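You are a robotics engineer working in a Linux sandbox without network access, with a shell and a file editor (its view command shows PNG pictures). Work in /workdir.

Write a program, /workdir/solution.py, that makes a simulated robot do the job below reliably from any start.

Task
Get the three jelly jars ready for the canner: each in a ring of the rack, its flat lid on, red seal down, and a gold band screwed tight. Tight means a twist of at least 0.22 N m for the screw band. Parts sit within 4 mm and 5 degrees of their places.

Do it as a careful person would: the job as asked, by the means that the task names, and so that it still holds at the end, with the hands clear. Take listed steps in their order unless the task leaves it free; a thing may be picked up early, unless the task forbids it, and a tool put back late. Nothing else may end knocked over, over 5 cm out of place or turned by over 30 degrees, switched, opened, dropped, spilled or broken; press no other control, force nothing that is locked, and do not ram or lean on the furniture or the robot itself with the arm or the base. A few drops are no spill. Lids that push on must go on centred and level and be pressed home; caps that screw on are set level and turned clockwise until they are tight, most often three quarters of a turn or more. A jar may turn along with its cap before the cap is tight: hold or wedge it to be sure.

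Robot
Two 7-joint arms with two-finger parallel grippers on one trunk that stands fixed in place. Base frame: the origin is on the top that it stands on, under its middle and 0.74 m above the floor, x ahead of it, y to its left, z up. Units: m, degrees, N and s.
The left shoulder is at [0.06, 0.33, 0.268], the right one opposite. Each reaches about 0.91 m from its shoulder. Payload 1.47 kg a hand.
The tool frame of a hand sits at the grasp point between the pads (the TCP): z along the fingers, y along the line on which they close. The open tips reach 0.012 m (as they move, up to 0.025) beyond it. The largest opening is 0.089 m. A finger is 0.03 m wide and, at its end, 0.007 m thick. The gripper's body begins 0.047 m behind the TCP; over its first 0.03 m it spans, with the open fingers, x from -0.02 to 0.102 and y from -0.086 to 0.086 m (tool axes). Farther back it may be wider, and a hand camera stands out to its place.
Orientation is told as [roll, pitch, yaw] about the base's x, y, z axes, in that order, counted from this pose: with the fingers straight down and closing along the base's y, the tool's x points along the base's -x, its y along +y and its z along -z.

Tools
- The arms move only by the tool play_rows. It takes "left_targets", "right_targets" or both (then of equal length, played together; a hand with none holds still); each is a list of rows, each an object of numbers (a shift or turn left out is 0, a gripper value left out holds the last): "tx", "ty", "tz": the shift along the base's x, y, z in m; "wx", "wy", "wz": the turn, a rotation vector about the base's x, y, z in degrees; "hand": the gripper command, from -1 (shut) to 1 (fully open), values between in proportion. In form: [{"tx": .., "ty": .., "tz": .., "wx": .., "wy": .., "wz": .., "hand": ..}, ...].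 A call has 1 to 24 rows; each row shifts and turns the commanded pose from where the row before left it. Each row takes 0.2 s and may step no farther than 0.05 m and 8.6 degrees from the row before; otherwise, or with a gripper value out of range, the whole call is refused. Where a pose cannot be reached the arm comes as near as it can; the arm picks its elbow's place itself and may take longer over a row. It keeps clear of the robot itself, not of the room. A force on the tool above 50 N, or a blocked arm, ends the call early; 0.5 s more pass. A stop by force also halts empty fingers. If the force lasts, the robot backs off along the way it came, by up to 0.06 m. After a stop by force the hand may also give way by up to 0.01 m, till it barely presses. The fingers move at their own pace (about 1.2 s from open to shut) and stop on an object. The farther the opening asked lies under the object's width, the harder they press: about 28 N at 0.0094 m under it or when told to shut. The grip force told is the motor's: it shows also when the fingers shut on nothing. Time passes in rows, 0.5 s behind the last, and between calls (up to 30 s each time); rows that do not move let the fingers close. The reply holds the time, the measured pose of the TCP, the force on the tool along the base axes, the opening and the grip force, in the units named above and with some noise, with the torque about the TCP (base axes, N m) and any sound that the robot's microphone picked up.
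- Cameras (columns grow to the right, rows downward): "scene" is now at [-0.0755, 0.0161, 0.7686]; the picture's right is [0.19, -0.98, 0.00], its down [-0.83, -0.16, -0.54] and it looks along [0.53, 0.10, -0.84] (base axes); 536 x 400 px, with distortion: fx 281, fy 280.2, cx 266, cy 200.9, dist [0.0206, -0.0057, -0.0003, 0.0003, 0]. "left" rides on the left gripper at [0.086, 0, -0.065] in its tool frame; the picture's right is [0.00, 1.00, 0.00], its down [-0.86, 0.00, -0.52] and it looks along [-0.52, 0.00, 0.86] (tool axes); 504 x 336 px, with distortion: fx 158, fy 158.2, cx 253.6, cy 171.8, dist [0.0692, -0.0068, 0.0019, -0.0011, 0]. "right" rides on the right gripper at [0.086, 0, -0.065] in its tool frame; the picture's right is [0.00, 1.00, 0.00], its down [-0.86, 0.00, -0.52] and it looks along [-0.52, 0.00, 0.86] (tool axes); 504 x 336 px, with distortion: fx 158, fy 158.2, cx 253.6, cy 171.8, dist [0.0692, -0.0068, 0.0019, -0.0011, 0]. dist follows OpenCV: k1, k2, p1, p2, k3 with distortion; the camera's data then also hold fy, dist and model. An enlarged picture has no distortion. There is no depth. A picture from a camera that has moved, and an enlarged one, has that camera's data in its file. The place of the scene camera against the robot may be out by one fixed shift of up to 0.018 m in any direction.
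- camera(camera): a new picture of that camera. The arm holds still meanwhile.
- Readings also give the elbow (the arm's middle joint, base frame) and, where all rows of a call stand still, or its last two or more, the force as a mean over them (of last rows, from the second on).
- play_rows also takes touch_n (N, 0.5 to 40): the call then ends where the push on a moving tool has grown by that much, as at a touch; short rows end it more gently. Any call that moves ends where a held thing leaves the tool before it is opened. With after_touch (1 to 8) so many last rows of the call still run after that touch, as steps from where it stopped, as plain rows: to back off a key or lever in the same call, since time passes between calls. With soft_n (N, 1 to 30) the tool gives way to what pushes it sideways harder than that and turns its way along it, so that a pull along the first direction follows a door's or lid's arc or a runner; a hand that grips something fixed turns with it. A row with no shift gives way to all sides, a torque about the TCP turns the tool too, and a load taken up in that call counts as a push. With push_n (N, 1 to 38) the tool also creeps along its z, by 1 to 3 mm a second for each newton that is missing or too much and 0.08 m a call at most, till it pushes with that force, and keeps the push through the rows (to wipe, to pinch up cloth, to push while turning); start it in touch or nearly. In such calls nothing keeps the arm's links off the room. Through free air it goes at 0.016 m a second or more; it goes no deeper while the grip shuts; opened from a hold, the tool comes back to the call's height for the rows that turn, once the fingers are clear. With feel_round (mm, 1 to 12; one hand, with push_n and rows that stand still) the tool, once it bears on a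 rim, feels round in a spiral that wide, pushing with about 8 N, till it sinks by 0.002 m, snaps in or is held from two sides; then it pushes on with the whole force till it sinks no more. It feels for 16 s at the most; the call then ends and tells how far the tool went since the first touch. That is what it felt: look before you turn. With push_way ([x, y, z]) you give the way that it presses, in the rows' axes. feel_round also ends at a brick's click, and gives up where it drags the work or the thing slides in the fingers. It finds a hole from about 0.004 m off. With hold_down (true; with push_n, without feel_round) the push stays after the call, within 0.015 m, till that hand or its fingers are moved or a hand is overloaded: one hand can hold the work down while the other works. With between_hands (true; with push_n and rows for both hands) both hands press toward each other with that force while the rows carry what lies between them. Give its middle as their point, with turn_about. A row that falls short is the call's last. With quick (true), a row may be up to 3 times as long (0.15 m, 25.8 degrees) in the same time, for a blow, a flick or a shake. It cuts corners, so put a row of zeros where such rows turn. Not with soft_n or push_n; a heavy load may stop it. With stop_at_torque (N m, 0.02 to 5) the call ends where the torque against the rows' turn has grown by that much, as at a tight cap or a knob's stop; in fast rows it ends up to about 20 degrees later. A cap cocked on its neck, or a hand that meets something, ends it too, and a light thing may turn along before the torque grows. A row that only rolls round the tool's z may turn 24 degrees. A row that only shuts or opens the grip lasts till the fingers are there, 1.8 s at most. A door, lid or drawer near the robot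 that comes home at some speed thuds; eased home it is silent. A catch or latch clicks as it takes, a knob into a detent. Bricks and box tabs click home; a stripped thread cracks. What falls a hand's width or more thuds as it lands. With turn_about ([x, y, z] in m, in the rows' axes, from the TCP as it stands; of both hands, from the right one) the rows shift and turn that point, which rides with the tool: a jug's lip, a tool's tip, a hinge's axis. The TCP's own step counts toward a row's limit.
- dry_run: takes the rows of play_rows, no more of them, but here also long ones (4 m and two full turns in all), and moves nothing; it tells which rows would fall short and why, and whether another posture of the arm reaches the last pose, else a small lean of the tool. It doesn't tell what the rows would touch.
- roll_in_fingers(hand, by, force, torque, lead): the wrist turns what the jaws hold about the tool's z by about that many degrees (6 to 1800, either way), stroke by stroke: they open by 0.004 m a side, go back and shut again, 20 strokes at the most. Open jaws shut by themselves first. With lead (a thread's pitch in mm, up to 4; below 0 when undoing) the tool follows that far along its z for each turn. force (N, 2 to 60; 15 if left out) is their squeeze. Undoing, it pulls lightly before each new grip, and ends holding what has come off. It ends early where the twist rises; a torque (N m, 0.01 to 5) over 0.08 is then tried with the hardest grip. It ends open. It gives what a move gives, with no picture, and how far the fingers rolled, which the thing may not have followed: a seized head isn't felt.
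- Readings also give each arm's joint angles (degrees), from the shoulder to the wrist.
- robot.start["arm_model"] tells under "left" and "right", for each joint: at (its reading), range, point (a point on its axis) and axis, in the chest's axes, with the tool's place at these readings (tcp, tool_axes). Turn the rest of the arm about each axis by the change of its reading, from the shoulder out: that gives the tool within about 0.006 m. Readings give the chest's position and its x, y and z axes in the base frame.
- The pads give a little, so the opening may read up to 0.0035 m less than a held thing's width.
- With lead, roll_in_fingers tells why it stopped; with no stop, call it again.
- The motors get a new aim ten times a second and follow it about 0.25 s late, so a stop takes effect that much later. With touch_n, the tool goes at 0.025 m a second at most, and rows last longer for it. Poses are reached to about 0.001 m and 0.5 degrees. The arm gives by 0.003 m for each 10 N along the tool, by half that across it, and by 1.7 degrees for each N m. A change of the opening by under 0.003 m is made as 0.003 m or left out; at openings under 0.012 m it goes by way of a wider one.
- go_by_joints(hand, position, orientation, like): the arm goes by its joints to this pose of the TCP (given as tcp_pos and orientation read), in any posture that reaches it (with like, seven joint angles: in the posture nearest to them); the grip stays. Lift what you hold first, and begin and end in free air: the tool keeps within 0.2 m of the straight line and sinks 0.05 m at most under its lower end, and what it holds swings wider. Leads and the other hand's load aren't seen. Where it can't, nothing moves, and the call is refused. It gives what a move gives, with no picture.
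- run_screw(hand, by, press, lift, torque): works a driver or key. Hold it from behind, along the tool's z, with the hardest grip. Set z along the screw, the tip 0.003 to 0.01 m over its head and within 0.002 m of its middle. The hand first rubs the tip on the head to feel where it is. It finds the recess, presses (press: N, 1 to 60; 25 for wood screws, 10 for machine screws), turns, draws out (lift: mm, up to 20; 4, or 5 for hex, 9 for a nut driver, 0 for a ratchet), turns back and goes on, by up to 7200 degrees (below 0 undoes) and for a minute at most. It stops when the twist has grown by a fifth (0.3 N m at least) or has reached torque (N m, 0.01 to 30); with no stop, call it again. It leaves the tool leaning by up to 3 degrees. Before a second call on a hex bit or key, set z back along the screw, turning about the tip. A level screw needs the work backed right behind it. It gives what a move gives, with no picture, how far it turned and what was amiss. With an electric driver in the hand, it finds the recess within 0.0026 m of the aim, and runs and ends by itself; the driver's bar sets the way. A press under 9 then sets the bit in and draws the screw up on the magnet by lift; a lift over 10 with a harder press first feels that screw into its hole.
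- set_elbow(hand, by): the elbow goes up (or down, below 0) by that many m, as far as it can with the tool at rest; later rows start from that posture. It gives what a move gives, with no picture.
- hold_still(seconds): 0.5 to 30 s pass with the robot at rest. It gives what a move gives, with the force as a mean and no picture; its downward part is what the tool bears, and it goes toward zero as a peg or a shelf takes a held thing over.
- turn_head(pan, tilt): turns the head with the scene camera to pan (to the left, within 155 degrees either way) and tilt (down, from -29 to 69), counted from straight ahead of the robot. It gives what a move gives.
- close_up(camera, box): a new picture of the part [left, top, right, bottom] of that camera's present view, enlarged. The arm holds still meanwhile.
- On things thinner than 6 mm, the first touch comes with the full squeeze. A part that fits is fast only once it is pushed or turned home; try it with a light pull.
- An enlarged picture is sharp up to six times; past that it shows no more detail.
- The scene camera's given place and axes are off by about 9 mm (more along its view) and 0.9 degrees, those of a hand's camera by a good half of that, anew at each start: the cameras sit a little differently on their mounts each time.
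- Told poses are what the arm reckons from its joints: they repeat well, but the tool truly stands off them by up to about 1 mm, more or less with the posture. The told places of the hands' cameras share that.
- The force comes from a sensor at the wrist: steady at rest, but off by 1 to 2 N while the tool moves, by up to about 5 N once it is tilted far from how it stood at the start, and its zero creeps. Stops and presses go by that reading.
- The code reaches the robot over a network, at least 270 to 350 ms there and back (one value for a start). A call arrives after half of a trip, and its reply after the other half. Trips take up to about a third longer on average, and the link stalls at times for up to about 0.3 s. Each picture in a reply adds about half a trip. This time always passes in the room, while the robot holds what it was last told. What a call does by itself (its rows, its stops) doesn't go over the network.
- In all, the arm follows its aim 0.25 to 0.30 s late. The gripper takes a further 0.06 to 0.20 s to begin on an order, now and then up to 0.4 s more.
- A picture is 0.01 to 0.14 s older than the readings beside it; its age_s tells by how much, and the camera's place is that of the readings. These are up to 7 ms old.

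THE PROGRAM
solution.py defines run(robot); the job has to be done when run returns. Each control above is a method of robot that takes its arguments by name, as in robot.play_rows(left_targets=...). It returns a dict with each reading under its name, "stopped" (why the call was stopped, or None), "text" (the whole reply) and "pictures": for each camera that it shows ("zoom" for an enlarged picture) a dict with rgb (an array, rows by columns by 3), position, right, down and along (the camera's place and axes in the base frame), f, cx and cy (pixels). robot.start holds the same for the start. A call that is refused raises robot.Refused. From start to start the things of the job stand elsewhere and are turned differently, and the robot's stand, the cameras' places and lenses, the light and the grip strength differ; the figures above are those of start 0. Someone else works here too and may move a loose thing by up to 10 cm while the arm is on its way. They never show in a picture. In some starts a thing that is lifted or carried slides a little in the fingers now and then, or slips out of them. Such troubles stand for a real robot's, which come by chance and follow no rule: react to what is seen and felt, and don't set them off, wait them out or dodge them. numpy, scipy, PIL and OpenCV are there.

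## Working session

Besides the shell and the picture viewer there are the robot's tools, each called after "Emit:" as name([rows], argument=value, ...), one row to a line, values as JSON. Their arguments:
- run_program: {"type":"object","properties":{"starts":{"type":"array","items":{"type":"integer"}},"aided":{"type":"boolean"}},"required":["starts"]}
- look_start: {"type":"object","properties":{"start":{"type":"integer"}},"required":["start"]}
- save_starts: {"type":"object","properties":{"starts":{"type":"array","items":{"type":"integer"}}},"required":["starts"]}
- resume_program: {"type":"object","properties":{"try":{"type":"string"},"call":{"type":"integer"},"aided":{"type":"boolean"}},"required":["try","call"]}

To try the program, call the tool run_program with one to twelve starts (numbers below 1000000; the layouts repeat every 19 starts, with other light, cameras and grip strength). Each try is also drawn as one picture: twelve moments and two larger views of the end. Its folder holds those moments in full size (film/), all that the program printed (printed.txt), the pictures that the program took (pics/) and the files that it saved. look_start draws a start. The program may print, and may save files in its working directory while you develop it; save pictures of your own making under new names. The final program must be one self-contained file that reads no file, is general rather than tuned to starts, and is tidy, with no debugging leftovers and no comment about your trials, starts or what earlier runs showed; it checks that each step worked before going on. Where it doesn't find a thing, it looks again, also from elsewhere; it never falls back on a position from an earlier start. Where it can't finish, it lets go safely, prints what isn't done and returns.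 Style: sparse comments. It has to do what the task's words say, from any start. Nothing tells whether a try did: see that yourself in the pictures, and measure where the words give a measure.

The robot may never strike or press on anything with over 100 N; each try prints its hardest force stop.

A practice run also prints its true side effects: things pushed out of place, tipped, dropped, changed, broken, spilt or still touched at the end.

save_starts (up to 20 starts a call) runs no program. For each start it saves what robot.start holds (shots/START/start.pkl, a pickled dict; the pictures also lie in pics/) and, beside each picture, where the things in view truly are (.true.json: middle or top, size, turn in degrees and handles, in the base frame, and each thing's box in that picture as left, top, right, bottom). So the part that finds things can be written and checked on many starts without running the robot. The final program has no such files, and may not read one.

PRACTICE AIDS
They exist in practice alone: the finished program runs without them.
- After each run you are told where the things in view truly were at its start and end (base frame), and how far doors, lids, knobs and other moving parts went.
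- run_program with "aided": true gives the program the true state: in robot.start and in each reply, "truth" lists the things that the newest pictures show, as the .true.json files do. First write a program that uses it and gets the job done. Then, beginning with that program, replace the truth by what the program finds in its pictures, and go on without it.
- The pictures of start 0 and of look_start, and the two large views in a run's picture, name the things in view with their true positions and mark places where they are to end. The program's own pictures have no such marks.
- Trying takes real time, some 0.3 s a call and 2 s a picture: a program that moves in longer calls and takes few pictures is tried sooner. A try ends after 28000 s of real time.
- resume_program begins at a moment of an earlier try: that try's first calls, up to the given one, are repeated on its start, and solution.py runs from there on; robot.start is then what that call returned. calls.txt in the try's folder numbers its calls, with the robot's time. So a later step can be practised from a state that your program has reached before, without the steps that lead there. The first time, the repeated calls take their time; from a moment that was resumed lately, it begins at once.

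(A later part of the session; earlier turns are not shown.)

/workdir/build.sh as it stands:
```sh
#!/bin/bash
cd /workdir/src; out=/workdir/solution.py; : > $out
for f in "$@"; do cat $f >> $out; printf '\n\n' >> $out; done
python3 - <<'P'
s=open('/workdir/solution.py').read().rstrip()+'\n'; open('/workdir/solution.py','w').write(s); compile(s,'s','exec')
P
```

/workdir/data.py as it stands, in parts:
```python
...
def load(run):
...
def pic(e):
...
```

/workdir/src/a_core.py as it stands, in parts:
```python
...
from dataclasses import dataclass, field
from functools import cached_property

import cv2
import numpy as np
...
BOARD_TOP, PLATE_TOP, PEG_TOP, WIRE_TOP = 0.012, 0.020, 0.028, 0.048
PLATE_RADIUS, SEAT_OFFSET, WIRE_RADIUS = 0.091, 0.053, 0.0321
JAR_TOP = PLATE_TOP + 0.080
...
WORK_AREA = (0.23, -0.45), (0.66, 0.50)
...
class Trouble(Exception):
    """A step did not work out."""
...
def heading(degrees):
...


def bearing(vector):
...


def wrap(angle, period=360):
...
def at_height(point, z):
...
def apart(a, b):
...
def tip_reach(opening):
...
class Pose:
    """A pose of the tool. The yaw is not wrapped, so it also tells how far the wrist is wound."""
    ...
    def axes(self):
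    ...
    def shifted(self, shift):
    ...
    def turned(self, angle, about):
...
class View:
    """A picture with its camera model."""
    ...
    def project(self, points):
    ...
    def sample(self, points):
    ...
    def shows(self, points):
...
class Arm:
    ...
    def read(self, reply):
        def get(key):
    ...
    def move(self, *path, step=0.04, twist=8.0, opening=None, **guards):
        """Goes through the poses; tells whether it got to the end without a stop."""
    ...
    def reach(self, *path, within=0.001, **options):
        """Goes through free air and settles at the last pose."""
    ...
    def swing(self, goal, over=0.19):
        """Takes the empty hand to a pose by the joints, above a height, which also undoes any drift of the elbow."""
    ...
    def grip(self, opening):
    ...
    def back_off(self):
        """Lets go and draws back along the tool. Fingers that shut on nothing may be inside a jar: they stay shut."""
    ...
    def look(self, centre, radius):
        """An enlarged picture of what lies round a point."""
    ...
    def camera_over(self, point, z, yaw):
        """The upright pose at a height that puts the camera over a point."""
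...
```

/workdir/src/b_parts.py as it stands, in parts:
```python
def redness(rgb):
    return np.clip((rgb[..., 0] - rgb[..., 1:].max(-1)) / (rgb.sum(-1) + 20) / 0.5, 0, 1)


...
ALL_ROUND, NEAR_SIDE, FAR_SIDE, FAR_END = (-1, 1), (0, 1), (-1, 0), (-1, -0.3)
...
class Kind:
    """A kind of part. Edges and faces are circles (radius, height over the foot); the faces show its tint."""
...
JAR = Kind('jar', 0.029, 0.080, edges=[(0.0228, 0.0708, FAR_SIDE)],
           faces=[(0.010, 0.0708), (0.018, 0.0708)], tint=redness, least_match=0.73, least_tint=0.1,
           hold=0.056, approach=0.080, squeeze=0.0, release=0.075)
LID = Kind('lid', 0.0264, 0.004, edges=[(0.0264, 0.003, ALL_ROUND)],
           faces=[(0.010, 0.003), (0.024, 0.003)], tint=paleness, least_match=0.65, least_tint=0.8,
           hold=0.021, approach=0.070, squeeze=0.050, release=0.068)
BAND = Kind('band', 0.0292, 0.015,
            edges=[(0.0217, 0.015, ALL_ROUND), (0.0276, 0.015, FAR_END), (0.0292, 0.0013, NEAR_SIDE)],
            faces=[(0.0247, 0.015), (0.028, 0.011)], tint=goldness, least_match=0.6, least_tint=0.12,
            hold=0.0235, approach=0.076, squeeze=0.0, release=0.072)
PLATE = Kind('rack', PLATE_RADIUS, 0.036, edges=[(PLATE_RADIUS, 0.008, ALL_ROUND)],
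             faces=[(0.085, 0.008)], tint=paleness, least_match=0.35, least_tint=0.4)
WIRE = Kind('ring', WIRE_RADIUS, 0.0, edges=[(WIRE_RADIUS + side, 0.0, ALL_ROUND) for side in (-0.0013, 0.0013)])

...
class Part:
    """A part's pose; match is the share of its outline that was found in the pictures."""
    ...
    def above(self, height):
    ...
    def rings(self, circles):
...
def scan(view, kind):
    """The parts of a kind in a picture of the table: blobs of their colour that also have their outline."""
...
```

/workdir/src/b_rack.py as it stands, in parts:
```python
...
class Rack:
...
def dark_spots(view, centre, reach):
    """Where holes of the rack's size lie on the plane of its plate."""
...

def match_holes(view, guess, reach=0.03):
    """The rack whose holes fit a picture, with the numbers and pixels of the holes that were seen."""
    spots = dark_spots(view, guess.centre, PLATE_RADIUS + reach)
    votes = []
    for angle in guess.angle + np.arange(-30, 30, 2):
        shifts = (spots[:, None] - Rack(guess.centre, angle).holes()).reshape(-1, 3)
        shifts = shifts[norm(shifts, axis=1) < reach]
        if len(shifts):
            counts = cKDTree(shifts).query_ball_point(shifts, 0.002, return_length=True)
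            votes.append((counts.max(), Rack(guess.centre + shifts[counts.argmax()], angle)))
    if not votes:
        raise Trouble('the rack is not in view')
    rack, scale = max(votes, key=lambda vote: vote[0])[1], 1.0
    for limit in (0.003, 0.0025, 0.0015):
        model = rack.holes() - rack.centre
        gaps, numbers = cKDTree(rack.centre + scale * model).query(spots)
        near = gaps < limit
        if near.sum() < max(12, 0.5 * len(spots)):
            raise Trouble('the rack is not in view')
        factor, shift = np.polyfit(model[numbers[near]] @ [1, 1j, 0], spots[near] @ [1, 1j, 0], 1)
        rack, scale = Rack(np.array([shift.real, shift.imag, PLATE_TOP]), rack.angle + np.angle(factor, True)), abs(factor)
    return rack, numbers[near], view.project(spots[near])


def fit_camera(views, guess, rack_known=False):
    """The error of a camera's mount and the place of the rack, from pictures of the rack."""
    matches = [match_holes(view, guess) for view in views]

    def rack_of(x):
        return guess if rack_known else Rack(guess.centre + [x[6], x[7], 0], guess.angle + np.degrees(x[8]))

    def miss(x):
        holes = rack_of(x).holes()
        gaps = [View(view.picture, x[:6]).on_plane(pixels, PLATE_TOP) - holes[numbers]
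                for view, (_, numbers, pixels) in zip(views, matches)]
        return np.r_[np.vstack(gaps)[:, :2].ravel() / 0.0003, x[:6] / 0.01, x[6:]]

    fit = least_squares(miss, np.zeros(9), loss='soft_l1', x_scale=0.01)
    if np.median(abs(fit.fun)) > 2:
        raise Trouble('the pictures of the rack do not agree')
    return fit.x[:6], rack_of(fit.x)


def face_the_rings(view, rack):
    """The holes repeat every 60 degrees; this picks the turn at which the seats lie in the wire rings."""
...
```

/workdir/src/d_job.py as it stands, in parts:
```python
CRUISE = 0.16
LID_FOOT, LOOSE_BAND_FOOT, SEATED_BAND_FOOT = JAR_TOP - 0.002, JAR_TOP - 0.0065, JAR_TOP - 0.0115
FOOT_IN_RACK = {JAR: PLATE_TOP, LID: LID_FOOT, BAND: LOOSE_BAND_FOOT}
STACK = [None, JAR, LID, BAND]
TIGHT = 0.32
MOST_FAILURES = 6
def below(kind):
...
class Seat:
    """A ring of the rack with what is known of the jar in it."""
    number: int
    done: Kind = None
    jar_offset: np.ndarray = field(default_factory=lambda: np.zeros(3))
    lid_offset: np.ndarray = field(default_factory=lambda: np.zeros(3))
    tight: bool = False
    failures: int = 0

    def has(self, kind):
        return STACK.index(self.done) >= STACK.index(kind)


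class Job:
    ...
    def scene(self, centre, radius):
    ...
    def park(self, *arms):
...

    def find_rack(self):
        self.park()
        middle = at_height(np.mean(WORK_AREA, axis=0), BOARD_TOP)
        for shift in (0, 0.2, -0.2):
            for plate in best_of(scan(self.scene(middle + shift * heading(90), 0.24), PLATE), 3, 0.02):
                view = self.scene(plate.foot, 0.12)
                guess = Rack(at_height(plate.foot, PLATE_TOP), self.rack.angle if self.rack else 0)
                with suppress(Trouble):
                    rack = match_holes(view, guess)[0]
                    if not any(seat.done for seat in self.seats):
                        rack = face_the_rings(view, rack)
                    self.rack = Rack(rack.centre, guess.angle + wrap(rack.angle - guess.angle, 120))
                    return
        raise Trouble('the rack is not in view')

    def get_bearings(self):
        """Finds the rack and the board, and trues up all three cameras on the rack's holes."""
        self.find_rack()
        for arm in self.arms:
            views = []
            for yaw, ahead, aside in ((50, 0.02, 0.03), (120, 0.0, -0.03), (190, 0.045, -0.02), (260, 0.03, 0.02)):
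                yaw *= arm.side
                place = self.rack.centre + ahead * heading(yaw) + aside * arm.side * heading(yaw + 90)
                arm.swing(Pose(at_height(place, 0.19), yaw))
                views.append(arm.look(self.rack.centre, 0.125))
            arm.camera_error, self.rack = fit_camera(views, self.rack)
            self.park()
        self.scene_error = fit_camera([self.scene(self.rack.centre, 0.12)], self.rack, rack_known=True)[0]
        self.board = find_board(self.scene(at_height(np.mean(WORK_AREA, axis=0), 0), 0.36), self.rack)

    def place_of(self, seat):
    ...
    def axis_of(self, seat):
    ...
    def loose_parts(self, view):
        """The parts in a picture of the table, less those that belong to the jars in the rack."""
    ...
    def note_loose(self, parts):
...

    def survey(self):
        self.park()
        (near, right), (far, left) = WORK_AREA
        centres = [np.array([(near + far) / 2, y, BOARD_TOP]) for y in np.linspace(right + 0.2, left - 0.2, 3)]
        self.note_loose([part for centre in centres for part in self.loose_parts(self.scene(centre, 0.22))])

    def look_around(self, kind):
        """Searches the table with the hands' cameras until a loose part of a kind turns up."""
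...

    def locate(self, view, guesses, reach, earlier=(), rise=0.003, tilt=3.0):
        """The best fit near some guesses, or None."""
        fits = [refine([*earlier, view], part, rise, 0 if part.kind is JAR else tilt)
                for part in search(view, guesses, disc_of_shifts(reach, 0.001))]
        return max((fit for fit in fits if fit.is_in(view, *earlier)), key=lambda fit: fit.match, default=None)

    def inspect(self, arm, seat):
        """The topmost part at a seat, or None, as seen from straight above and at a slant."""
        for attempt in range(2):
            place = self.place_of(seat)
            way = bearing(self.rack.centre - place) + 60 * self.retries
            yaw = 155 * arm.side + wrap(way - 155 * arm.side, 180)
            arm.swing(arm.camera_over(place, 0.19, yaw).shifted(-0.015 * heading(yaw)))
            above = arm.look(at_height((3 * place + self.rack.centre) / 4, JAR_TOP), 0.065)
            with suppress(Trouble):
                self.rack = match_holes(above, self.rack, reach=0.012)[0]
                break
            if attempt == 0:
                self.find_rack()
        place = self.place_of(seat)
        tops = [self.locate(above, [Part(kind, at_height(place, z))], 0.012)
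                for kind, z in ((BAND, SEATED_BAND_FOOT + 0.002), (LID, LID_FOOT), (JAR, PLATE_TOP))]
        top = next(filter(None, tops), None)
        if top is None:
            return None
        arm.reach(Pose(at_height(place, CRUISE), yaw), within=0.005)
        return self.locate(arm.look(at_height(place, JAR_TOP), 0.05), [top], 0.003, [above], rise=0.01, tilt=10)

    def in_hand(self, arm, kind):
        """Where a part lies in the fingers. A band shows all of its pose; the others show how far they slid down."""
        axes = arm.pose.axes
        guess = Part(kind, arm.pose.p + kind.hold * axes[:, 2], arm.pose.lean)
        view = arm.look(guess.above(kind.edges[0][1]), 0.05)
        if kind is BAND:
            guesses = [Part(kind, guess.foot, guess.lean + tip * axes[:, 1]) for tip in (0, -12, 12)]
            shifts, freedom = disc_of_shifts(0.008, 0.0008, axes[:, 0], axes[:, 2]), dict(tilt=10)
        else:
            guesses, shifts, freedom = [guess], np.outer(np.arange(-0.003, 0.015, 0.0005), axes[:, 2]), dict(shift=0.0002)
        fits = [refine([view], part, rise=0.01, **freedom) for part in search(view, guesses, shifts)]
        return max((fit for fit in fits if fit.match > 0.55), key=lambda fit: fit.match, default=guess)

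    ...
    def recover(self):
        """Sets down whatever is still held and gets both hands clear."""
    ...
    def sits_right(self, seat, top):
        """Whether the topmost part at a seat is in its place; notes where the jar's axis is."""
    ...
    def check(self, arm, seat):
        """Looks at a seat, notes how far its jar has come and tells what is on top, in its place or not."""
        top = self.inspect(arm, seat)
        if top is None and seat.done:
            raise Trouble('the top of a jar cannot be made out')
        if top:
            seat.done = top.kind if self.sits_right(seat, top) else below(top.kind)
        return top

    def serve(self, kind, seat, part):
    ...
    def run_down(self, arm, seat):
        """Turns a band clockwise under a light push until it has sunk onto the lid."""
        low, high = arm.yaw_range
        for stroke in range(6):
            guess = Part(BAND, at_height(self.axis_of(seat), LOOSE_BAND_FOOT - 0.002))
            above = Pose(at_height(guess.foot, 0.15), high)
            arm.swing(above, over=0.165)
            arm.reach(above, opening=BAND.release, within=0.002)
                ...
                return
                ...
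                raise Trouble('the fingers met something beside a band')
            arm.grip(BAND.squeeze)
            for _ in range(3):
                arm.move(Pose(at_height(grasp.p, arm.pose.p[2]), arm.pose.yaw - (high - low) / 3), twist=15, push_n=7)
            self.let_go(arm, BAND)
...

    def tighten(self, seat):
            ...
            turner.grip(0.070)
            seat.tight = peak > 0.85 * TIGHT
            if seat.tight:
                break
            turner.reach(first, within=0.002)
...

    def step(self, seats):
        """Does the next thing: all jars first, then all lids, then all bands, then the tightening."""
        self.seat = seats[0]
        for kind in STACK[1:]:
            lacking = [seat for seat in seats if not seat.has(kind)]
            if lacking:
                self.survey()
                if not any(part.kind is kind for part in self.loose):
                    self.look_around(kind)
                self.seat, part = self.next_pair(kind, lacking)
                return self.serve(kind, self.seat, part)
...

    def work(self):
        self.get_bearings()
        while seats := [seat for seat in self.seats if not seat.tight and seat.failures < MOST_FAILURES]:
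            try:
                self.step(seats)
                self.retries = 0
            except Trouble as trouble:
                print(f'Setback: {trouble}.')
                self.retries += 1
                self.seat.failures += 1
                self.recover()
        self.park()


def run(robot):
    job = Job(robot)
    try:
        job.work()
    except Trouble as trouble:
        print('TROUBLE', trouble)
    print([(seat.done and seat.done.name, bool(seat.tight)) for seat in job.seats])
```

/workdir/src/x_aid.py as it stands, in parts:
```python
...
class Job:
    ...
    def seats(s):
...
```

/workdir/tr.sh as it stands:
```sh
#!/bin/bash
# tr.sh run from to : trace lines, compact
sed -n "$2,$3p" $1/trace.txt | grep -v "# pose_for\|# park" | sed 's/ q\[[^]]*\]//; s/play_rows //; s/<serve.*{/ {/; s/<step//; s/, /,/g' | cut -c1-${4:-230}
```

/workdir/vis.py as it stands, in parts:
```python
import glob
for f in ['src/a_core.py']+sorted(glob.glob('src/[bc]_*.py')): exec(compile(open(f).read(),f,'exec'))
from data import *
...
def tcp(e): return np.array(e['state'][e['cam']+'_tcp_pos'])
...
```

```bash
cd /workdir && cat > rackmove.py <<'E'
import pickle,sys,numpy as np
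for r in sys.argv[1:]:
    last=None; print(r)
    for e in pickle.load(open(r+'/log.pkl','rb')):
        t=[t for t in e['truth'] if t['name']=='canning rack']
        if t:
            c=(t[0]['centre'][:2],t[0]['yaw'])
            if c!=last: print('  ',e['n'],'<'.join(e['who'][:4]),e['kw'] if e['name']=='play_rows' else '',c)
            last=c
E
python3 rackmove.py runs/018_start{4,5,9}; ./tr.sh runs/018_start5 500 560 200
```

```text
runs/018_start4
   1 swing<park<find_rack<get_bearings  ([0.4, 0.025], 90.0)
runs/018_start5
   1 swing<park<find_rack<get_bearings  ([0.4, 0.025], 90.0)
   98 move<lower<deliver<serve {'touch_n': 4} ([0.4, 0.024], 90.0)
   188 move<lower<deliver<serve {'touch_n': 2} ([0.401, 0.024], 90.0)
   301 move<run_down<serve<step {'push_n': 7} ([0.401, 0.023], 90.0)
   352 move<run_down<serve<step {'push_n': 7} ([0.402, 0.023], 90.0)
   364 move<run_down<serve<step {'push_n': 7} ([0.402, 0.022], 90.0)
runs/018_start9
   1 swing<park<find_rack<get_bearings  ([0.4, 0.025], 90.0)
   325 grip<let_go<run_down<serve {} ([0.4, 0.024], 90.0)
   # fetch left -> <band [583.1,113.9,10.8] lean[0.4,23.4] m0.90>
213 move<reach<travel<carry {} t356.1 l [0.5298,0.1104,0.0762] [0.1,0.0,170.2] F[0.3,-0.3,0.0] T[0.05,0.02,-0.02] w0.0588 g27.0  
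        band [0.528,0.111,0.058] y40.0 t22
214 close_up look<in_hand<carry<set_down 
   # in_hand left band -> <band [526.9,109.4,50.8] lean[1.8,22.0] m0.89>
215 move<lower<set_down {'touch_n': 2} t359.8 l [0.53,0.1099,0.0479] [0.1,-0.1,170.2] F[0.1,-0.1,0.1] T[0.0,-0.02,-0.01] w0.0588 g26.7 stopped in row 12 (left hand): the force on the tool changed by a
        band [0.528,0.11,0.029] y39.0 t20
   # lower left -> 0.0105
216 grip<let_go<set_down {} t361.2 l [0.5301,0.1099,0.0479] [0.1,0.0,170.2] F[0.2,-0.2,0.0] T[0.02,0.0,-0.01] w0.0724 g0.1  
        band [0.524,0.111,0.02] y38.0 t0
217 move<reach<let_go<set_down {} t363.1 l [0.5293,0.1101,0.1599] [0.1,0.0,170.2] F[0.0,-0.1,0.1] T[0.01,-0.03,-0.01] w0.0724 g0.0  
        band [0.524,0.111,0.02] y38.0 t0
   # set_down left band -> <band [530.0,110.0,12.0] lean[0.0,0.0] m0.00>
218 move<reach<swing<fetch {} t364.6 l [0.5298,0.1105,0.1903] [0.1,0.0,170.2] F[-0.2,0.2,0.0] T[-0.03,-0.05,-0.01] w0.0724 g0.0  
        band [0.524,0.111,0.02] y38.0 t0
219 go_by_joints swing<fetch<serve  t365.9 l [0.5299,0.1093,0.1902] [0.0,0.0,165.1] F[0.0,-0.2,-0.2] T[0.04,-0.04,-0.01] w0.0724 g0.1  
        band [0.524,0.111,0.02] y38.0 t0
220 move<reach<fetch {} t367.3 l [0.5303,0.1107,0.1598] [0.0,0.0,165.0] F[-0.1,0.1,0.2] T[-0.02,-0.05,-0.01] w0.0765 g0.1  
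        band [0.524,0.111,0.02] y38.0 t0
221 close_up look<fetch<serve 
   # locate -> <band [525.1,108.9,11.7] lean[-0.1,-0.5] m0.93>
222 move<reach<fetch {} t371.2 l [0.5248,0.1092,0.0665] [-0.1,-0.3,-115.3] F[0.0,0.0,0.3] T[0.01,-0.02,0.0] w0.0765 g0.0  
        band [0.524,0.111,0.02] y38.0 t0
223 close_up look<fetch<serve 
   # locate -> <band [524.4,109.0,10.6] lean[-1.1,0.7] m0.84>
224 move<fetch {'touch_n': 4} t374.2 l [0.5252,0.1081,0.0344] [0.2,0.4,-114.8] F[0.1,0.0,0.3] T[0.0,-0.02,0.0] w0.0765 g0.0  
        band [0.524,0.111,0.02] y38.0 t0
225 grip<fetch {} t376.5 l [0.5252,0.1081,0.0346] [0.2,0.4,-114.8] F[0.2,-0.1,0.6] T[0.0,0.01,-0.01] w0.0585 g26.6  
        band [0.526,0.11,0.02] y38.0 t0
   # fetch left -> <band [524.4,109.0,10.6] lean[-1.1,0.7] m0.84>
226 move<reach<travel<carry {} t382.2 l [0.4272,-0.0224,0.1371] [-0.2,-0.1,125.2] F[0.2,0.0,0.0] T[0.0,0.0,0.0] w0.0585 g26.7  
        lid [0.427,-0.022,0.1] y101.0 t0 | jar [0.426,-0.022,0.06] y62.0 t0 | band [0.428,-0.024,0.122] y-82.0 t1
227 move<reach<travel<carry {} t383.2 l [0.4272,-0.0223,0.1371] [-0.2,-0.1,125.2] F[0.3,-0.2,-0.1] T[0.03,0.0,0.0] w0.0585 g26.6  
        lid [0.427,-0.022,0.1] y101.0 t0 | jar [0.426,-0.022,0.06] y62.0 t0 | band [0.428,-0.024,0.122] y-82.0 t1
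228 close_up look<in_hand<carry<deliver 
   # in_hand left band -> <band [428.5,-25.1,114.1] lean[0.9,0.0] m0.85>
229 move<reach<deliver {} t385.2 l [0.426,-0.0211,0.1366] [-0.2,-0.2,125.2] F[0.0,-0.2,0.0] T[0.03,-0.02,0.0] w0.0585 g27.3  
        lid [0.427,-0.022,0.1] y101.0 t0 | jar [0.426,-0.022,0.06] y62.0 t0 | band [0.427,-0.022,0.122] y-82.0 t1
230 move<lower<deliver {'touch_n': 2} t387.9 l [0.4253,-0.0204,0.1162] [-0.1,0.0,125.3] F[0.4,-0.4,0.3] T[-0.08,0.0,0.01] w0.0585 g26.7 stopped in row 10 (left hand): the force on the tool changed by 
        lid [0.426,-0.021,0.1] y101.0 t0 | jar [0.426,-0.022,0.06] y62.0 t0 | band [0.426,-0.022,0.101] y-82.0 t0
   # lower left -> -0.0003
231 grip<let_go<deliver {} t389.4 l [0.4253,-0.0204,0.1162] [-0.1,-0.1,125.3] F[0.0,-0.1,0.1] T[0.02,-0.03,-0.01] w0.0724 g0.0  
        lid [0.427,-0.021,0.1] y101.0 t0 | jar [0.426,-0.022,0.06] y62.0 t0 | band [0.426,-0.022,0.101] y-82.0 t0
232 move<reach<let_go<deliver {} t391.0 l [0.4258,-0.0204,0.1603] [-0.1,0.0,125.3] F[-0.1,-0.2,0.3] T[0.03,-0.05,-0.01] w0.0724 g0.0  
        lid [0.427,-0.021,0.1] y101.0 t0 | jar [0.426,-0.022,0.06] y62.0 t0 | band [0.426,-0.022,0.101] y-82.0 t0
   # deliver left band -> None
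233 move<reach<swing<inspect {} t392.5 l [0.4257,-0.0207,0.19] [-0.1,0.0,125.3] F[0.1,-0.1,0.0] T[0.01,-0.02,0.0] w0.0724 g0.1  
        lid [0.427,-0.021,0.1] y101.0 t0 | jar [0.426,-0.022,0.06] y62.0 t0 | band [0.426,-0.022,0.101] y-82.0 t0
234 go_by_joints swing<inspect<check<serve  t393.8 l [0.3911,0.038,0.19] [-0.2,0.1,120.2] F[-0.1,0.0,0.0] T[0.01,-0.06,0.0] w0.0724 g0.0  
235 close_up look<inspect<check<serve 
   # locate -> <band [426.6,-23.0,93.7] lean[0.6,0.0] m0.90>
   # locate -> None
   # locate -> None
236 move<reach<inspect<check {} t396.1 l [0.4276,-0.0229,0.16] [0.2,-0.2,119.7] F[0.0,0.0,0.1] T[0.0,-0.04,0.0] w0.0724 g0.1  
        lid [0.427,-0.021,0.1] y101.0 t0 | jar [0.426,-0.022,0.06] y62.0 t0 | band [0.426,-0.022,0.101] y-82.0 t0
237 close_up look<inspect<check<serve 
```

```bash
cd /workdir && python3 - <<'E'
s=open('src/b_rack.py').read()
a=s.index('def match_holes'); b=s.index('def fit_camera')
new='''def match_holes(view, guess, reach=0.03):
    """The rack whose holes fit a picture, with the numbers and pixels of the holes that were seen."""
    spots = dark_spots(view, guess.centre, PLATE_RADIUS + reach)
    seen, holes = ((points - guess.centre) @ [1, 1j, 0] for points in (spots, guess.holes()))

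    def vote(factor):
        shifts = (seen[:, None] - factor * holes).ravel()
        shifts = np.append(shifts[abs(shifts) < reach], 0)
        flat = np.c_[shifts.real, shifts.imag]
        counts = cKDTree(flat).query_ball_point(flat, 0.002, return_length=True)
        return counts.max(), factor, shifts[counts.argmax()]

    def settle(_, factor, shift):
        for limit in (0.003, 0.002, 0.0015):
            gaps = abs(seen[:, None] - shift - factor * holes)
            near = gaps.min(1) < limit
            if near.sum() > 3:
                factor, shift = np.polyfit(holes[gaps.argmin(1)[near]], seen[near], 1)
        return near.sum(), factor, shift, gaps.argmin(1)[near], spots[near]

    factors = np.outer([1, 0.96, 1.04], np.exp(1j * np.radians(np.arange(-30, 30, 2)))).ravel()
    votes = sorted(map(vote, factors), key=lambda vote: -vote[0])[:8]
    count, factor, shift, numbers, matched = max((settle(*vote) for vote in votes), key=lambda fit: fit[0])
    if count < max(8, 0.6 * len(spots)):
        raise Trouble('the rack is not in view')
    rack = Rack(guess.centre + [shift.real, shift.imag, 0], guess.angle + np.angle(factor, deg=True))
    return rack, numbers, view.project(matched)


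'''
open('src/b_rack.py','w').write(s[:a]+new+s[b:])
E
cat >> vis.py <<'E'
def vw(e): return View(pic(e),e.get('error',np.zeros(6)))
def true_rack(e):
    t=[t for t in e['truth'] if t['name']=='canning rack']
    return Rack(at_height(t[0]['centre'],PLATE_TOP),t[0]['yaw']-30) if t else None
E
cat > t1.py <<'E'
from vis import *
import time
for r in ['runs/018_start%d'%k for k in (3,4,5,9)]:
    out=[]
    for e in load(r):
        T=true_rack(e)
        if T is None: continue
        tag=e['tag']
        if tag.startswith('get_bearings') and e['cam']!='scene': reach=0.03; g=Rack(T.centre+[.011,.016,0],T.angle+3)
        elif tag.startswith('inspect') and tcp(e)[2]>0.18: reach=0.012; g=Rack(T.centre+[.002,.001,0],T.angle+1)
        elif tag.startswith('find_rack') : reach=0.11; g=Rack(T.centre+[.05,-.04,0],T.angle+9)
        else: continue
        v=vw(e); t=time.time()
        n=len(dark_spots(v,g.centre,PLATE_RADIUS+reach))
        try:
            m=match_holes(v,g,reach); out.append(f"{e['n']}{tag[0]}:{len(m[1])}/{n} {apart(m[0].centre,T.centre)*1000:.1f},{wrap(m[0].angle-T.angle,60):.1f}"+(f" {time.time()-t:.1f}s" if reach>.1 else ''))
        except Trouble: out.append(f"{e['n']}{tag[0]}:FAIL/{n}")
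    print(r,' | '.join(out))
E
python3 t1.py
```

```text
runs/018_start3 3f:44/44 19.8,0.7 0.7s | 4f:41/41 20.1,0.7 0.6s | 6g:45/45 2.3,-0.1 | 8g:48/48 3.5,-0.0 | 10g:47/47 6.4,-0.1 | 12g:47/47 6.1,-0.1
runs/018_start4 3f:44/44 25.4,0.5 0.6s | 4f:42/42 25.2,0.5 0.6s | 6g:45/45 6.4,0.1 | 8g:42/42 4.7,0.0 | 10g:48/48 5.4,0.1 | 12g:50/50 6.4,0.1 | 15g:48/48 3.9,-0.5 | 17g:47/47 4.9,-0.5 | 19g:47/47 4.6,-0.5 | 21g:48/48 4.6,-0.5 | 29i:49/49 0.3,0.0 | 44i:40/40 0.3,0.1 | 53i:27/27 0.5,0.1 | 73i:19/19 0.8,0.1 | 82i:33/33 0.3,0.0 | 98i:23/23 0.5,0.1 | 107i:24/24 0.7,-0.1 | 125i:22/22 0.5,-0.1 | 134i:15/15 0.6,-0.1 | 153i:15/15 0.4,-0.1 | 162i:24/24 0.5,-0.1 | 181i:24/24 0.3,-0.1 | 190i:22/22 0.3,-0.1 | 208i:20/20 0.7,-0.1 | 243i:15/15 0.4,-0.1 | 262i:11/11 0.7,-0.1 | 264f:18/18 0.8,0.0 0.6s | 265f:18/18 0.8,0.1 0.5s | 266f:16/16 0.4,0.0 0.5s | 267f:18/18 0.7,0.1 0.5s | 272i:16/16 0.5,-0.1 | 307i:23/23 0.9,-0.3 | 339i:20/20 0.9,-0.3 | 371i:17/17 0.9,-0.2 | 396i:19/19 0.9,-0.4 | 421i:15/15 0.9,-0.2
runs/018_start5 3f:44/44 22.2,0.1 0.6s | 4f:44/44 22.2,0.1 0.6s | 6g:48/48 1.5,0.3 | 8g:48/48 3.2,0.1 | 10g:46/46 2.4,0.1 | 12g:49/49 2.1,0.1 | 15g:50/50 1.5,0.4 | 17g:45/45 2.9,0.3 | 19g:48/48 3.9,0.4 | 21g:49/49 2.5,0.5 | 29i:49/49 1.2,0.1 | 45i:40/40 0.9,0.1 | 54i:28/28 1.1,0.1 | 72i:19/19 1.0,0.1 | 81i:31/31 1.1,0.1 | 107i:23/23 0.7,0.2 | 116i:23/23 1.6,-0.0 | 135i:20/20 1.7,-0.1 | 144i:17/17 1.6,0.0 | 163i:17/17 1.6,0.0 | 172i:24/24 1.5,-0.0 | 193i:22/22 1.1,-0.0 | 202i:21/21 1.1,-0.0 | 235i:18/18 1.2,-0.0 | 269i:17/17 1.7,0.0 | 291i:17/17 2.2,-0.1 | 325i:21/21 1.7,0.0 | 343i:20/20 1.6,0.1 | 374i:20/20 1.3,-0.1 | 397i:19/19 1.3,-0.3 | 420i:16/16 0.9,-0.1
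runs/018_start9 3f:43/43 13.1,0.6 0.6s | 4f:42/42 13.0,0.6 0.5s | 6g:47/47 10.8,-0.2 | 8g:50/50 9.8,-0.3 | 10g:46/46 8.5,-0.3 | 12g:48/48 8.6,-0.2 | 15g:47/47 8.1,0.0 | 17g:44/44 7.3,0.1 | 19g:46/46 7.1,0.0 | 21g:48/48 7.4,-0.0 | 29i:49/49 0.4,0.0 | 42i:36/36 0.2,0.0 | 58i:28/28 0.2,0.0 | 67i:27/27 0.4,0.0 | 77i:36/36 0.3,0.0 | 95i:27/27 0.5,-0.0 | 104i:32/32 0.6,0.0 | 120i:22/22 0.4,0.0 | 129i:23/23 1.3,0.0 | 147i:24/24 1.0,0.2 | 156i:15/15 1.0,0.0 | 174i:15/15 0.9,0.1 | 183i:24/24 1.0,0.1 | 201i:23/23 1.1,0.1 | 210i:22/22 0.4,0.0 | 244i:18/18 0.3,0.0 | 280i:15/15 1.1,-0.0 | 302i:14/14 1.0,-0.0 | 337i:22/22 0.5,0.1 | 357i:19/19 0.6,0.1 | 388i:19/19 0.5,-0.1 | 412i:18/18 1.0,-0.1 | 437i:16/16 0.1,-0.1
```

```bash
cd /workdir && cat > t2.py <<'E'
from vis import *
import sys
res={}
for r in ['runs/018_start%d'%k for k in (4,5,9)]+['runs/017_start0']:
    for e in load(r):
        if not e['tag'].startswith('survey') or e['n']>130: continue
        v=vw(e)
        for p in scan(v,JAR):
            T=[t for t in e['truth'] if t['name']=='jelly jar']
            px=v.project(p.above(.0708)[None])
            ok=any(norm(v.project((np.array(t['centre'])+[0,0,.031])[None])-px)<12 for t in T)
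            tint=JAR.tint(v.sample(p.rings(JAR.faces)[None])).mean()
            res.setdefault((r,ok),[]).append((round(float(tint),2),round(float(p.match),2)))
for k,v in res.items(): print(k,sorted(set(v))[:6],len(v))
E
python3 t2.py
```

```text
('runs/018_start4', True) [(0.33, 0.8), (0.34, 0.85), (0.35, 0.84), (0.35, 0.85), (0.35, 0.86), (0.36, 0.78)] 38
('runs/018_start5', True) [(0.35, 0.81), (0.35, 0.83), (0.35, 0.85), (0.36, 0.8), (0.36, 0.86), (0.36, 0.88)] 38
('runs/018_start9', True) [(0.35, 0.84), (0.36, 0.84), (0.37, 0.85), (0.38, 0.79), (0.38, 0.84), (0.38, 0.85)] 50
('runs/018_start9', False) [(0.16, 0.75)] 2
('runs/017_start0', True) [(0.38, 0.77), (0.43, 0.77), (0.43, 0.79), (0.44, 0.8), (0.45, 0.77), (0.45, 0.78)] 38
```

```bash
cd /workdir && cat > t2.py <<'E'
from vis import *
def red2(rgb):
    red, green, blue = np.moveaxis(rgb, -1, 0)
    return np.clip((red - green - abs(green - blue)) / (rgb.sum(-1) + 20) / 0.5, 0, 1)
for r in ['runs/018_start%d'%k for k in (4,5,9)]+['runs/017_start0','runs/017_start9']:
    out=[]; fo=[]
    for e in load(r):
        if e['n']>130: continue
        v=vw(e)
        if e['tag'].startswith('survey'):
            for p in scan(v,JAR):
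                T=[t for t in e['truth'] if t['name']=='jelly jar']
                px=v.project(p.above(.0708)[None])
                ok=any(norm(v.project((np.array(t['centre'])+[0,0,.031])[None])-px)<12 for t in T)
                c=v.sample(p.rings(JAR.faces)[None])
                if not ok: fo.append((round(float(redness(c).mean()),2),round(float(red2(c).mean()),2)))
        elif e['tag'].startswith(('fetch','inspect')):
            T=[t for t in e['truth'] if t['name']=='jelly jar' and apart(t['centre'],tcp(e))<.08]
            for t in T:
                p=Part(JAR,np.array(t['centre'])-[0,0,.04]); 
                if v.shows(p.rings(JAR.faces)).all() and norm(v.project(p.above(.07)[None])-np.array(v.rgb.shape[1::-1])/2)<80:
                    c=v.sample(p.rings(JAR.faces)[None]); out.append((round(float(redness(c).mean()),2),round(float(red2(c).mean()),2)))
    print(r,sorted(out)[:8],'false',fo)
E
python3 t2.py
```

```text
runs/018_start4 [(0.0, 0.0), (0.0, 0.0), (0.37, 0.37), (0.51, 0.51), (0.73, 0.71), (0.75, 0.75), (0.79, 0.79), (0.8, 0.8)] false []
runs/018_start5 [(0.47, 0.47), (0.55, 0.55), (0.74, 0.72), (0.75, 0.75), (0.77, 0.77), (0.8, 0.79), (0.82, 0.82), (0.82, 0.82)] false []
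runs/018_start9 [(0.33, 0.33), (0.36, 0.36), (0.48, 0.48), (0.56, 0.56), (0.68, 0.68), (0.7, 0.7), (0.72, 0.72), (0.77, 0.77)] false [(0.16, 0.0), (0.16, 0.0)]
runs/017_start0 [(0.0, 0.0), (0.0, 0.0), (0.44, 0.44), (0.57, 0.57), (0.71, 0.7), (0.71, 0.71), (0.75, 0.75), (0.75, 0.75)] false []
runs/017_start9 [(0.2, 0.2), (0.33, 0.33), (0.34, 0.34), (0.34, 0.34), (0.7, 0.69), (0.71, 0.71), (0.71, 0.71), (0.72, 0.71)] false [(0.16, 0.0)]
```

```bash
cd /workdir && python3 - <<'E'
def sub(path, old, new, count=1):
    s=open(path).read(); assert old in s, old; open(path,'w').write(s.replace(old,new,count))
P='src/b_parts.py'
sub(P,'''    return np.clip((rgb[..., 0] - rgb[..., 1:].max(-1)) / (rgb.sum(-1) + 20) / 0.5, 0, 1)''',
'''    red, green, blue = np.moveaxis(rgb, -1, 0)
    return np.clip((red - green - abs(green - blue)) / (rgb.sum(-1) + 20) / 0.5, 0, 1)''')
sub(P,'''PLATE = Kind('rack', PLATE_RADIUS, 0.036, edges=[(PLATE_RADIUS, 0.008, ALL_ROUND)],
             faces=[(0.085, 0.008)], tint=paleness, least_match=0.35, least_tint=0.4)
''','')
R='src/b_rack.py'
sub(R,'''    if count < max(8, 0.6 * len(spots)):''','''    if count < max(8, 0.6 * np.sum(abs(seen - shift) < PLATE_RADIUS)):''')
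sub(R,'''    seen, holes = (''','''    if len(spots) < 8:
        raise Trouble('the rack is not in view')
    seen, holes = (''')
J='src/d_job.py'
s=open(J).read()
a=s.index('    def find_rack'); b=s.index('    def get_bearings')
s=s[:a]+'''    def views_from_head(self):
        """Pictures that cover the table, each with the point at its middle."""
        self.park()
        for aside in (0, 0.275, -0.275):
            centre = MIDDLE + aside * heading(90)
            yield self.scene(centre, 0.22), centre

    def views_from_hands(self):
        for ahead, aside, yaw in ((-0.04, 0.0, 120), (0.06, 0.05, 180), (0.0, 0.25, 150), (-0.12, 0.1, 120)):
            for arm in self.arms:
                centre = MIDDLE + [ahead, aside * arm.side, 0]
                arm.swing(arm.camera_over(centre, 0.24, yaw * arm.side).shifted(-0.05 * heading(yaw * arm.side)))
                view = arm.look(centre, 0.17)
                self.park()
                yield view, centre

    def find_rack(self):
        angle = self.rack.angle if self.rack else 0
        for view, centre in chain(self.views_from_head(), self.views_from_hands()):
            with suppress(Trouble):
                rack = match_holes(view, Rack(at_height(centre, PLATE_TOP), angle), reach=0.16)[0]
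                if not any(seat.done for seat in self.seats):
                    view = self.scene(rack.centre, 0.12)
                    rack = face_the_rings(view, match_holes(view, rack)[0])
                self.rack = Rack(rack.centre, angle + wrap(rack.angle - angle, 120))
                return
        raise Trouble('the rack is not in view')

'''+s[b:]
a=s.index('    def survey'); b=s.index('    def locate')
s=s[:a]+'''    def survey(self, kind):
        """Notes all loose parts; where none of a kind shows, the hands' cameras search too."""
        self.note_loose([part for view, _ in self.views_from_head() for part in self.loose_parts(view)])
        views = self.views_from_hands()
        while not any(part.kind is kind for part in self.loose) and (seen := next(views, None)):
            self.note_loose(self.loose + self.loose_parts(seen[0]))

'''+s[b:]
a=s.index('    def inspect'); b=s.index('    def in_hand')
s=s[:a]+'''    def inspect(self, arm, seat):
        """The topmost part at a seat, or None, as seen from straight above and at a slant."""
        place = self.place_of(seat)
        way = bearing(self.rack.centre - place) + 60 * self.retries
        yaw = 155 * arm.side + wrap(way - 155 * arm.side, 180)
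        arm.swing(arm.camera_over(place, 0.19, yaw).shifted(-0.015 * heading(yaw)))
        above = arm.look(at_height((3 * place + self.rack.centre) / 4, JAR_TOP), 0.07)
        try:
            self.rack = match_holes(above, self.rack, reach=0.012)[0]
        except Trouble:
            self.find_rack()
            raise Trouble('the rack was not where it had been') from None
        place = self.place_of(seat)
        guesses = [Part(kind, at_height(place, z)) for kind, z in
                   ((BAND, SEATED_BAND_FOOT + 0.002), (LID, LID_FOOT), (JAR, PLATE_TOP)) if seat.has(below(kind))]
        top = next(filter(None, (self.locate(above, [guess], 0.012) for guess in guesses)), None)
        if top is None:
            return None
        arm.reach(Pose(at_height(place, CRUISE), yaw), within=0.005)
        return self.locate(arm.look(at_height(place, JAR_TOP), 0.05), [top], 0.003, [above], rise=0.01, tilt=10)

'''+s[b:]
s=s.replace('''                self.survey()
                if not any(part.kind is kind for part in self.loose):
                    self.look_around(kind)
''','''                self.survey(kind)
''')
s=s.replace("self.scene(at_height(np.mean(WORK_AREA, axis=0), 0), 0.36)","self.scene(MIDDLE, 0.36)")
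s=s.replace("CRUISE = 0.16\n","CRUISE = 0.16\nMIDDLE = at_height(np.mean(WORK_AREA, axis=0), BOARD_TOP)\n")
s=s.replace('''    tight: bool = False
''','''    threaded: bool = False
    tight: bool = False
''')
s=s.replace('''        if top is None and seat.done:
            raise Trouble('the top of a jar cannot be made out')
        if top:
''','''        if top is None and seat.done:
            raise Trouble('the top of a jar cannot be made out')
        if seat.threaded and not (top.kind is BAND and self.sits_right(seat, top)):
            raise Trouble('a band does not sit right on its thread')
        if top:
''')
s=s.replace('''            arm.grip(BAND.squeeze)
            for _ in range(3):''','''            arm.grip(BAND.squeeze)
            seat.threaded = True
            for _ in range(3):''')
s=s.replace('''            seat.tight = peak > 0.85 * TIGHT
            if seat.tight:
                break''','''            if peak > 0.85 * TIGHT:
                break''')
s=s.replace('''        self.park()
        if not seat.tight:
            raise Trouble('a band does not get tight')
''','''        self.park()
        if peak <= 0.85 * TIGHT:
            raise Trouble('a band does not get tight')
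        self.check(holder, seat)
        seat.tight = True
''')
a=s.index('    def work(self)')
s=s[:a]+'''    def work(self):
        while seats := [seat for seat in self.seats if not seat.tight and seat.failures < MOST_FAILURES]:
            try:
                self.step(seats)
                self.retries = 0
            except (Trouble, self.robot.Refused) as trouble:
                print(f'Setback: {trouble}.')
                self.retries += 1
                self.seat.failures += 1
                self.recover()
        with suppress(Trouble):
            self.park()

    def left_to_do(self):
        for seat in self.seats:
            if not seat.has(BAND):
                lacking = ', '.join(kind.name for kind in STACK[1:] if not seat.has(kind))
                yield f'ring {seat.number + 1} still needs: {lacking}'
            elif not seat.tight:
                yield f'the band in ring {seat.number + 1} may not be tight'


def run(robot):
    job = Job(robot)
    job.work()
    undone = '; '.join(job.left_to_do())
    print(f'Not done: {undone}.' if undone else 'All three jars are in the rack with their lids on and their bands tight.')
'''
s=s.replace('''        self.seat = seats[0]
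        for kind in STACK[1:]:''','''        self.seat = seats[0]
        if self.board is None:
            self.get_bearings()
        for kind in STACK[1:]:''')
s=s.replace('''                yaw *= arm.side
''','''                yaw = (yaw + 10 * (self.retries % 3)) * arm.side
''')
open(J,'w').write(s)
sub('src/a_core.py','from functools import cached_property\n','from functools import cached_property\nfrom itertools import chain\n')
E
cat > src/z_undo.py <<'E'
def _undo(self, seat):
    outward = bearing(self.place_of(seat) - self.rack.centre)
    holder, turner = self.arms if 5 < outward < 165 else self.arms[::-1]
    way = wrap(outward + np.clip(wrap(90 * holder.side - outward), -65, 65))
    self.park(); axis, across = self.axis_of(seat), heading(way + 90)
    def leaning(tips, yaw, lean):
        pose = Pose(tips, yaw, lean * across)
        return pose.shifted(-tip_reach(2 * JAR.radius) * pose.axes[:, 2])
    def close_in(arm, pose, opening):
        arm.swing(pose.shifted(-0.055 * pose.axes[:, 2]))
        arm.reach(pose.shifted(-0.05 * pose.axes[:, 2]), step=0.02, opening=opening)
        arm.move(pose, step=0.01, touch_n=4)
    tw = lambda: turner.torque[2] + np.cross(turner.pose.p - axis, turner.force)[2]
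    close_in(holder, leaning(at_height(axis, 0.063) - 0.003 * heading(way), way + 180 * holder.side, 55), 0.074)
    holder.grip(0)
    first = leaning(at_height(axis, JAR_TOP - 0.007), way + 180 * holder.side + 360 * turner.side, -30).turned(-10, axis)
    close_in(turner, first, 0.070)
    t0 = tw(); turner.grip(0); out = []
    for _ in range(14):
        turner.move(turner.pose.turned(1.5, axis)); out.append(round(float(tw() - t0), 2))
    print('undo', seat.number, out)
    turner.back_off(); holder.back_off(); self.park()
_work = Job.work
def _w2(self):
    _work(self)
    for seat in self.seats: _undo(self, seat)
Job.work = _w2
E
./build.sh a_core.py b_parts.py b_rack.py d_job.py z_undo.py z_dbg.py; grep -n "look_around\|PLATE\b" solution.py
```

```text
(no output)
```

Emit:
run_program(starts=[3,6], aided=true)

```text
start 3: the program ran to its end; ended at 1026 s after 553 calls; force stops 0; side effects: none; picture: runs/019_start3/film.png
truly, at the start (base frame, m): jelly jar middle [0.36, -0.135, 0.052], turned 78.0 degrees; flat lid middle [0.485, 0.175, 0.03], turned 90.0 degrees; jelly jar middle [0.291, -0.252, 0.052], turned 115.0 degrees; flat lid middle [0.485, 0.243, 0.03], turned 90.0 degrees; jelly jar middle [0.455, -0.231, 0.052], turned -51.0 degrees; flat lid middle [0.485, 0.311, 0.03], turned 90.0 degrees; screw band middle [0.585, 0.038, 0.018], turned 111.0 degrees; screw band middle [0.385, 0.243, 0.02], turned 90.0 degrees; screw band middle [0.396, 0.373, 0.015], turned 27.0 degrees; canning rack middle [0.4, 0.025, 0.03], turned 90.0 degrees; leaflet middle [0.159, 0.039, 0.133], turned 89.0 degrees; parts board middle [0.43, 0.025, 0.014], turned 90.0 degrees
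truly, at the end (base frame, m): jelly jar middle [0.434, 0.071, 0.06], turned 10.0 degrees; flat lid middle [0.433, -0.021, 0.1], turned 33.0 degrees; jelly jar middle [0.433, -0.02, 0.06], turned -28.0 degrees; flat lid middle [0.354, 0.027, 0.1], turned 90.0 degrees; jelly jar middle [0.354, 0.027, 0.06], turned -122.0 degrees; flat lid middle [0.435, 0.071, 0.1], turned -31.0 degrees; screw band middle [0.433, -0.02, 0.096], turned -72.0 degrees; screw band middle [0.354, 0.027, 0.096], turned -28.0 degrees; screw band middle [0.434, 0.071, 0.096], turned -32.0 degrees; canning rack middle [0.406, 0.026, 0.03], turned 89.0 degrees
undo 0 [-0.23, -0.05, -0.01, -0.02, -0.03, -0.01, -0.01, -0.01, 0.01, -0.06, -0.05, 0.01, -0.07, -0.06]
undo 1 [-0.24, -0.11, 0.04, -0.01, -0.02, -0.03, -0.04, -0.04, -0.05, -0.02, -0.03, -0.03, -0.03, -0.04]
undo 2 [-0.28, -0.13, -0.07, -0.03, -0.06, -0.05, -0.06, -0.01, -0.02, -0.08, -0.08, -0.06, -0.08, -0.09]
All three jars are in the rack with their lids on and their bands tight.

start 6: the program ran to its end; ended at 996 s after 523 calls; force stops 0; side effects: none; picture: runs/019_start6/film.png
truly, at the start (base frame, m): jelly jar middle [0.36, -0.135, 0.052], turned 78.0 degrees; flat lid middle [0.485, 0.175, 0.03], turned 90.0 degrees; jelly jar middle [0.368, -0.259, 0.052], turned 130.0 degrees; flat lid middle [0.485, 0.243, 0.03], turned 90.0 degrees; jelly jar middle [0.485, -0.167, 0.052], turned -136.0 degrees; flat lid middle [0.485, 0.311, 0.03], turned 90.0 degrees; screw band middle [0.385, 0.175, 0.02], turned 90.0 degrees; screw band middle [0.385, 0.243, 0.02], turned 90.0 degrees; screw band middle [0.526, 0.4, 0.008], turned -47.0 degrees; leaflet middle [0.158, 0.006, 0.133], turned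 91.0 degrees; canning rack middle [0.4, 0.025, 0.03], turned 90.0 degrees; parts board middle [0.43, 0.025, 0.014], turned 90.0 degrees
truly, at the end (base frame, m): jelly jar middle [0.434, 0.07, 0.06], turned 11.0 degrees; flat lid middle [0.434, -0.021, 0.1], turned 33.0 degrees; jelly jar middle [0.433, -0.021, 0.06], turned -19.0 degrees; flat lid middle [0.354, 0.025, 0.1], turned 91.0 degrees; jelly jar middle [0.354, 0.025, 0.06], turned 154.0 degrees; flat lid middle [0.434, 0.07, 0.1], turned -22.0 degrees; screw band middle [0.433, -0.021, 0.096], turned 178.0 degrees; screw band middle [0.354, 0.025, 0.096], turned -26.0 degrees; screw band middle [0.434, 0.07, 0.096], turned 143.0 degrees; canning rack middle [0.406, 0.025, 0.03], turned 90.0 degrees
undo 0 [-0.38, -0.2, -0.1, -0.03, -0.02, -0.03, -0.04, -0.03, -0.04, -0.02, -0.02, -0.01, -0.01, -0.02]
undo 1 [-0.23, -0.11, -0.03, -0.03, -0.02, -0.04, -0.02, 0.0, -0.03, 0.0, -0.01, -0.02, 0.0, 0.01]
undo 2 [-0.31, -0.16, -0.05, 0.02, 0.02, 0.02, 0.03, 0.02, 0.02, 0.04, 0.01, 0.03, 0.05, 0.05]
All three jars are in the rack with their lids on and their bands tight.
```

```bash
cd /workdir && python3 rackmove.py runs/019_start{3,6}; grep -n "# lower" runs/019_start*/trace.txt | awk '$6>0.003'; grep -n "tighten" runs/019_start6/trace.txt | head -1
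```

```text
runs/019_start3
   1 swing<park<views_from_head<find_rack  ([0.4, 0.025], 90.0)
   41 move<lower<deliver<serve {'touch_n': 4} ([0.401, 0.025], 90.0)
   246 move<run_down<serve<step {'push_n': 7} ([0.402, 0.025], 90.0)
   352 move<run_down<serve<step {'push_n': 7} ([0.403, 0.025], 90.0)
   364 move<run_down<serve<step {'push_n': 7} ([0.404, 0.025], 90.0)
   365 move<run_down<serve<step {'push_n': 7} ([0.404, 0.025], 89.0)
   387 move<tighten<step {} ([0.404, 0.026], 89.0)
   389 grip<tighten<step {} ([0.404, 0.026], 90.0)
   411 grip<tighten<step {} ([0.404, 0.026], 89.0)
   441 move<reach<close_in<tighten {} ([0.405, 0.026], 89.0)
   503 move<_undo<run<run {} ([0.406, 0.026], 89.0)
runs/019_start6
   1 swing<park<views_from_head<find_rack  ([0.4, 0.025], 90.0)
   214 move<run_down<serve<step {'push_n': 7} ([0.401, 0.025], 90.0)
   269 move<run_down<serve<step {'push_n': 7} ([0.402, 0.025], 90.0)
   325 move<run_down<serve<step {'push_n': 7} ([0.403, 0.025], 90.0)
   337 move<run_down<serve<step {'push_n': 7} ([0.404, 0.025], 90.0)
   357 move<close_in<tighten<step {'touch_n': 4} ([0.404, 0.024], 90.0)
   358 grip<tighten<step {} ([0.404, 0.025], 90.0)
   361 move<tighten<step {} ([0.404, 0.025], 89.0)
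   389 move<tighten<step {} ([0.404, 0.024], 89.0)
   390 grip<tighten<step {} ([0.404, 0.024], 90.0)
   411 grip<tighten<step {} ([0.405, 0.025], 90.0)
   477 move<_undo<run<run {} ([0.406, 0.025], 90.0)
runs/019_start3/trace.txt:69:   # lower right -> 0.0093
runs/019_start3/trace.txt:389:   # lower left -> 0.0031
runs/019_start3/trace.txt:455:   # lower left -> 0.0090
runs/019_start3/trace.txt:490:   # lower left -> 0.0083
runs/019_start3/trace.txt:497:   # lower left -> 0.0084
runs/019_start3/trace.txt:742:   # lower left -> 0.0077
runs/019_start6/trace.txt:125:   # lower right -> 0.0032
778:346 go_by_joints swing<inspect<check<tighten  t646.5 l [0.3936, 0.0089, 0.1908] [-0.2, 0.1, -119.9] F[0.3, 0.1, 0.1] T[-0.01, 0.05, 0.0] w0.0721 g0.0 q[38, 1, 6, 122, 0, 57, 104]  
```

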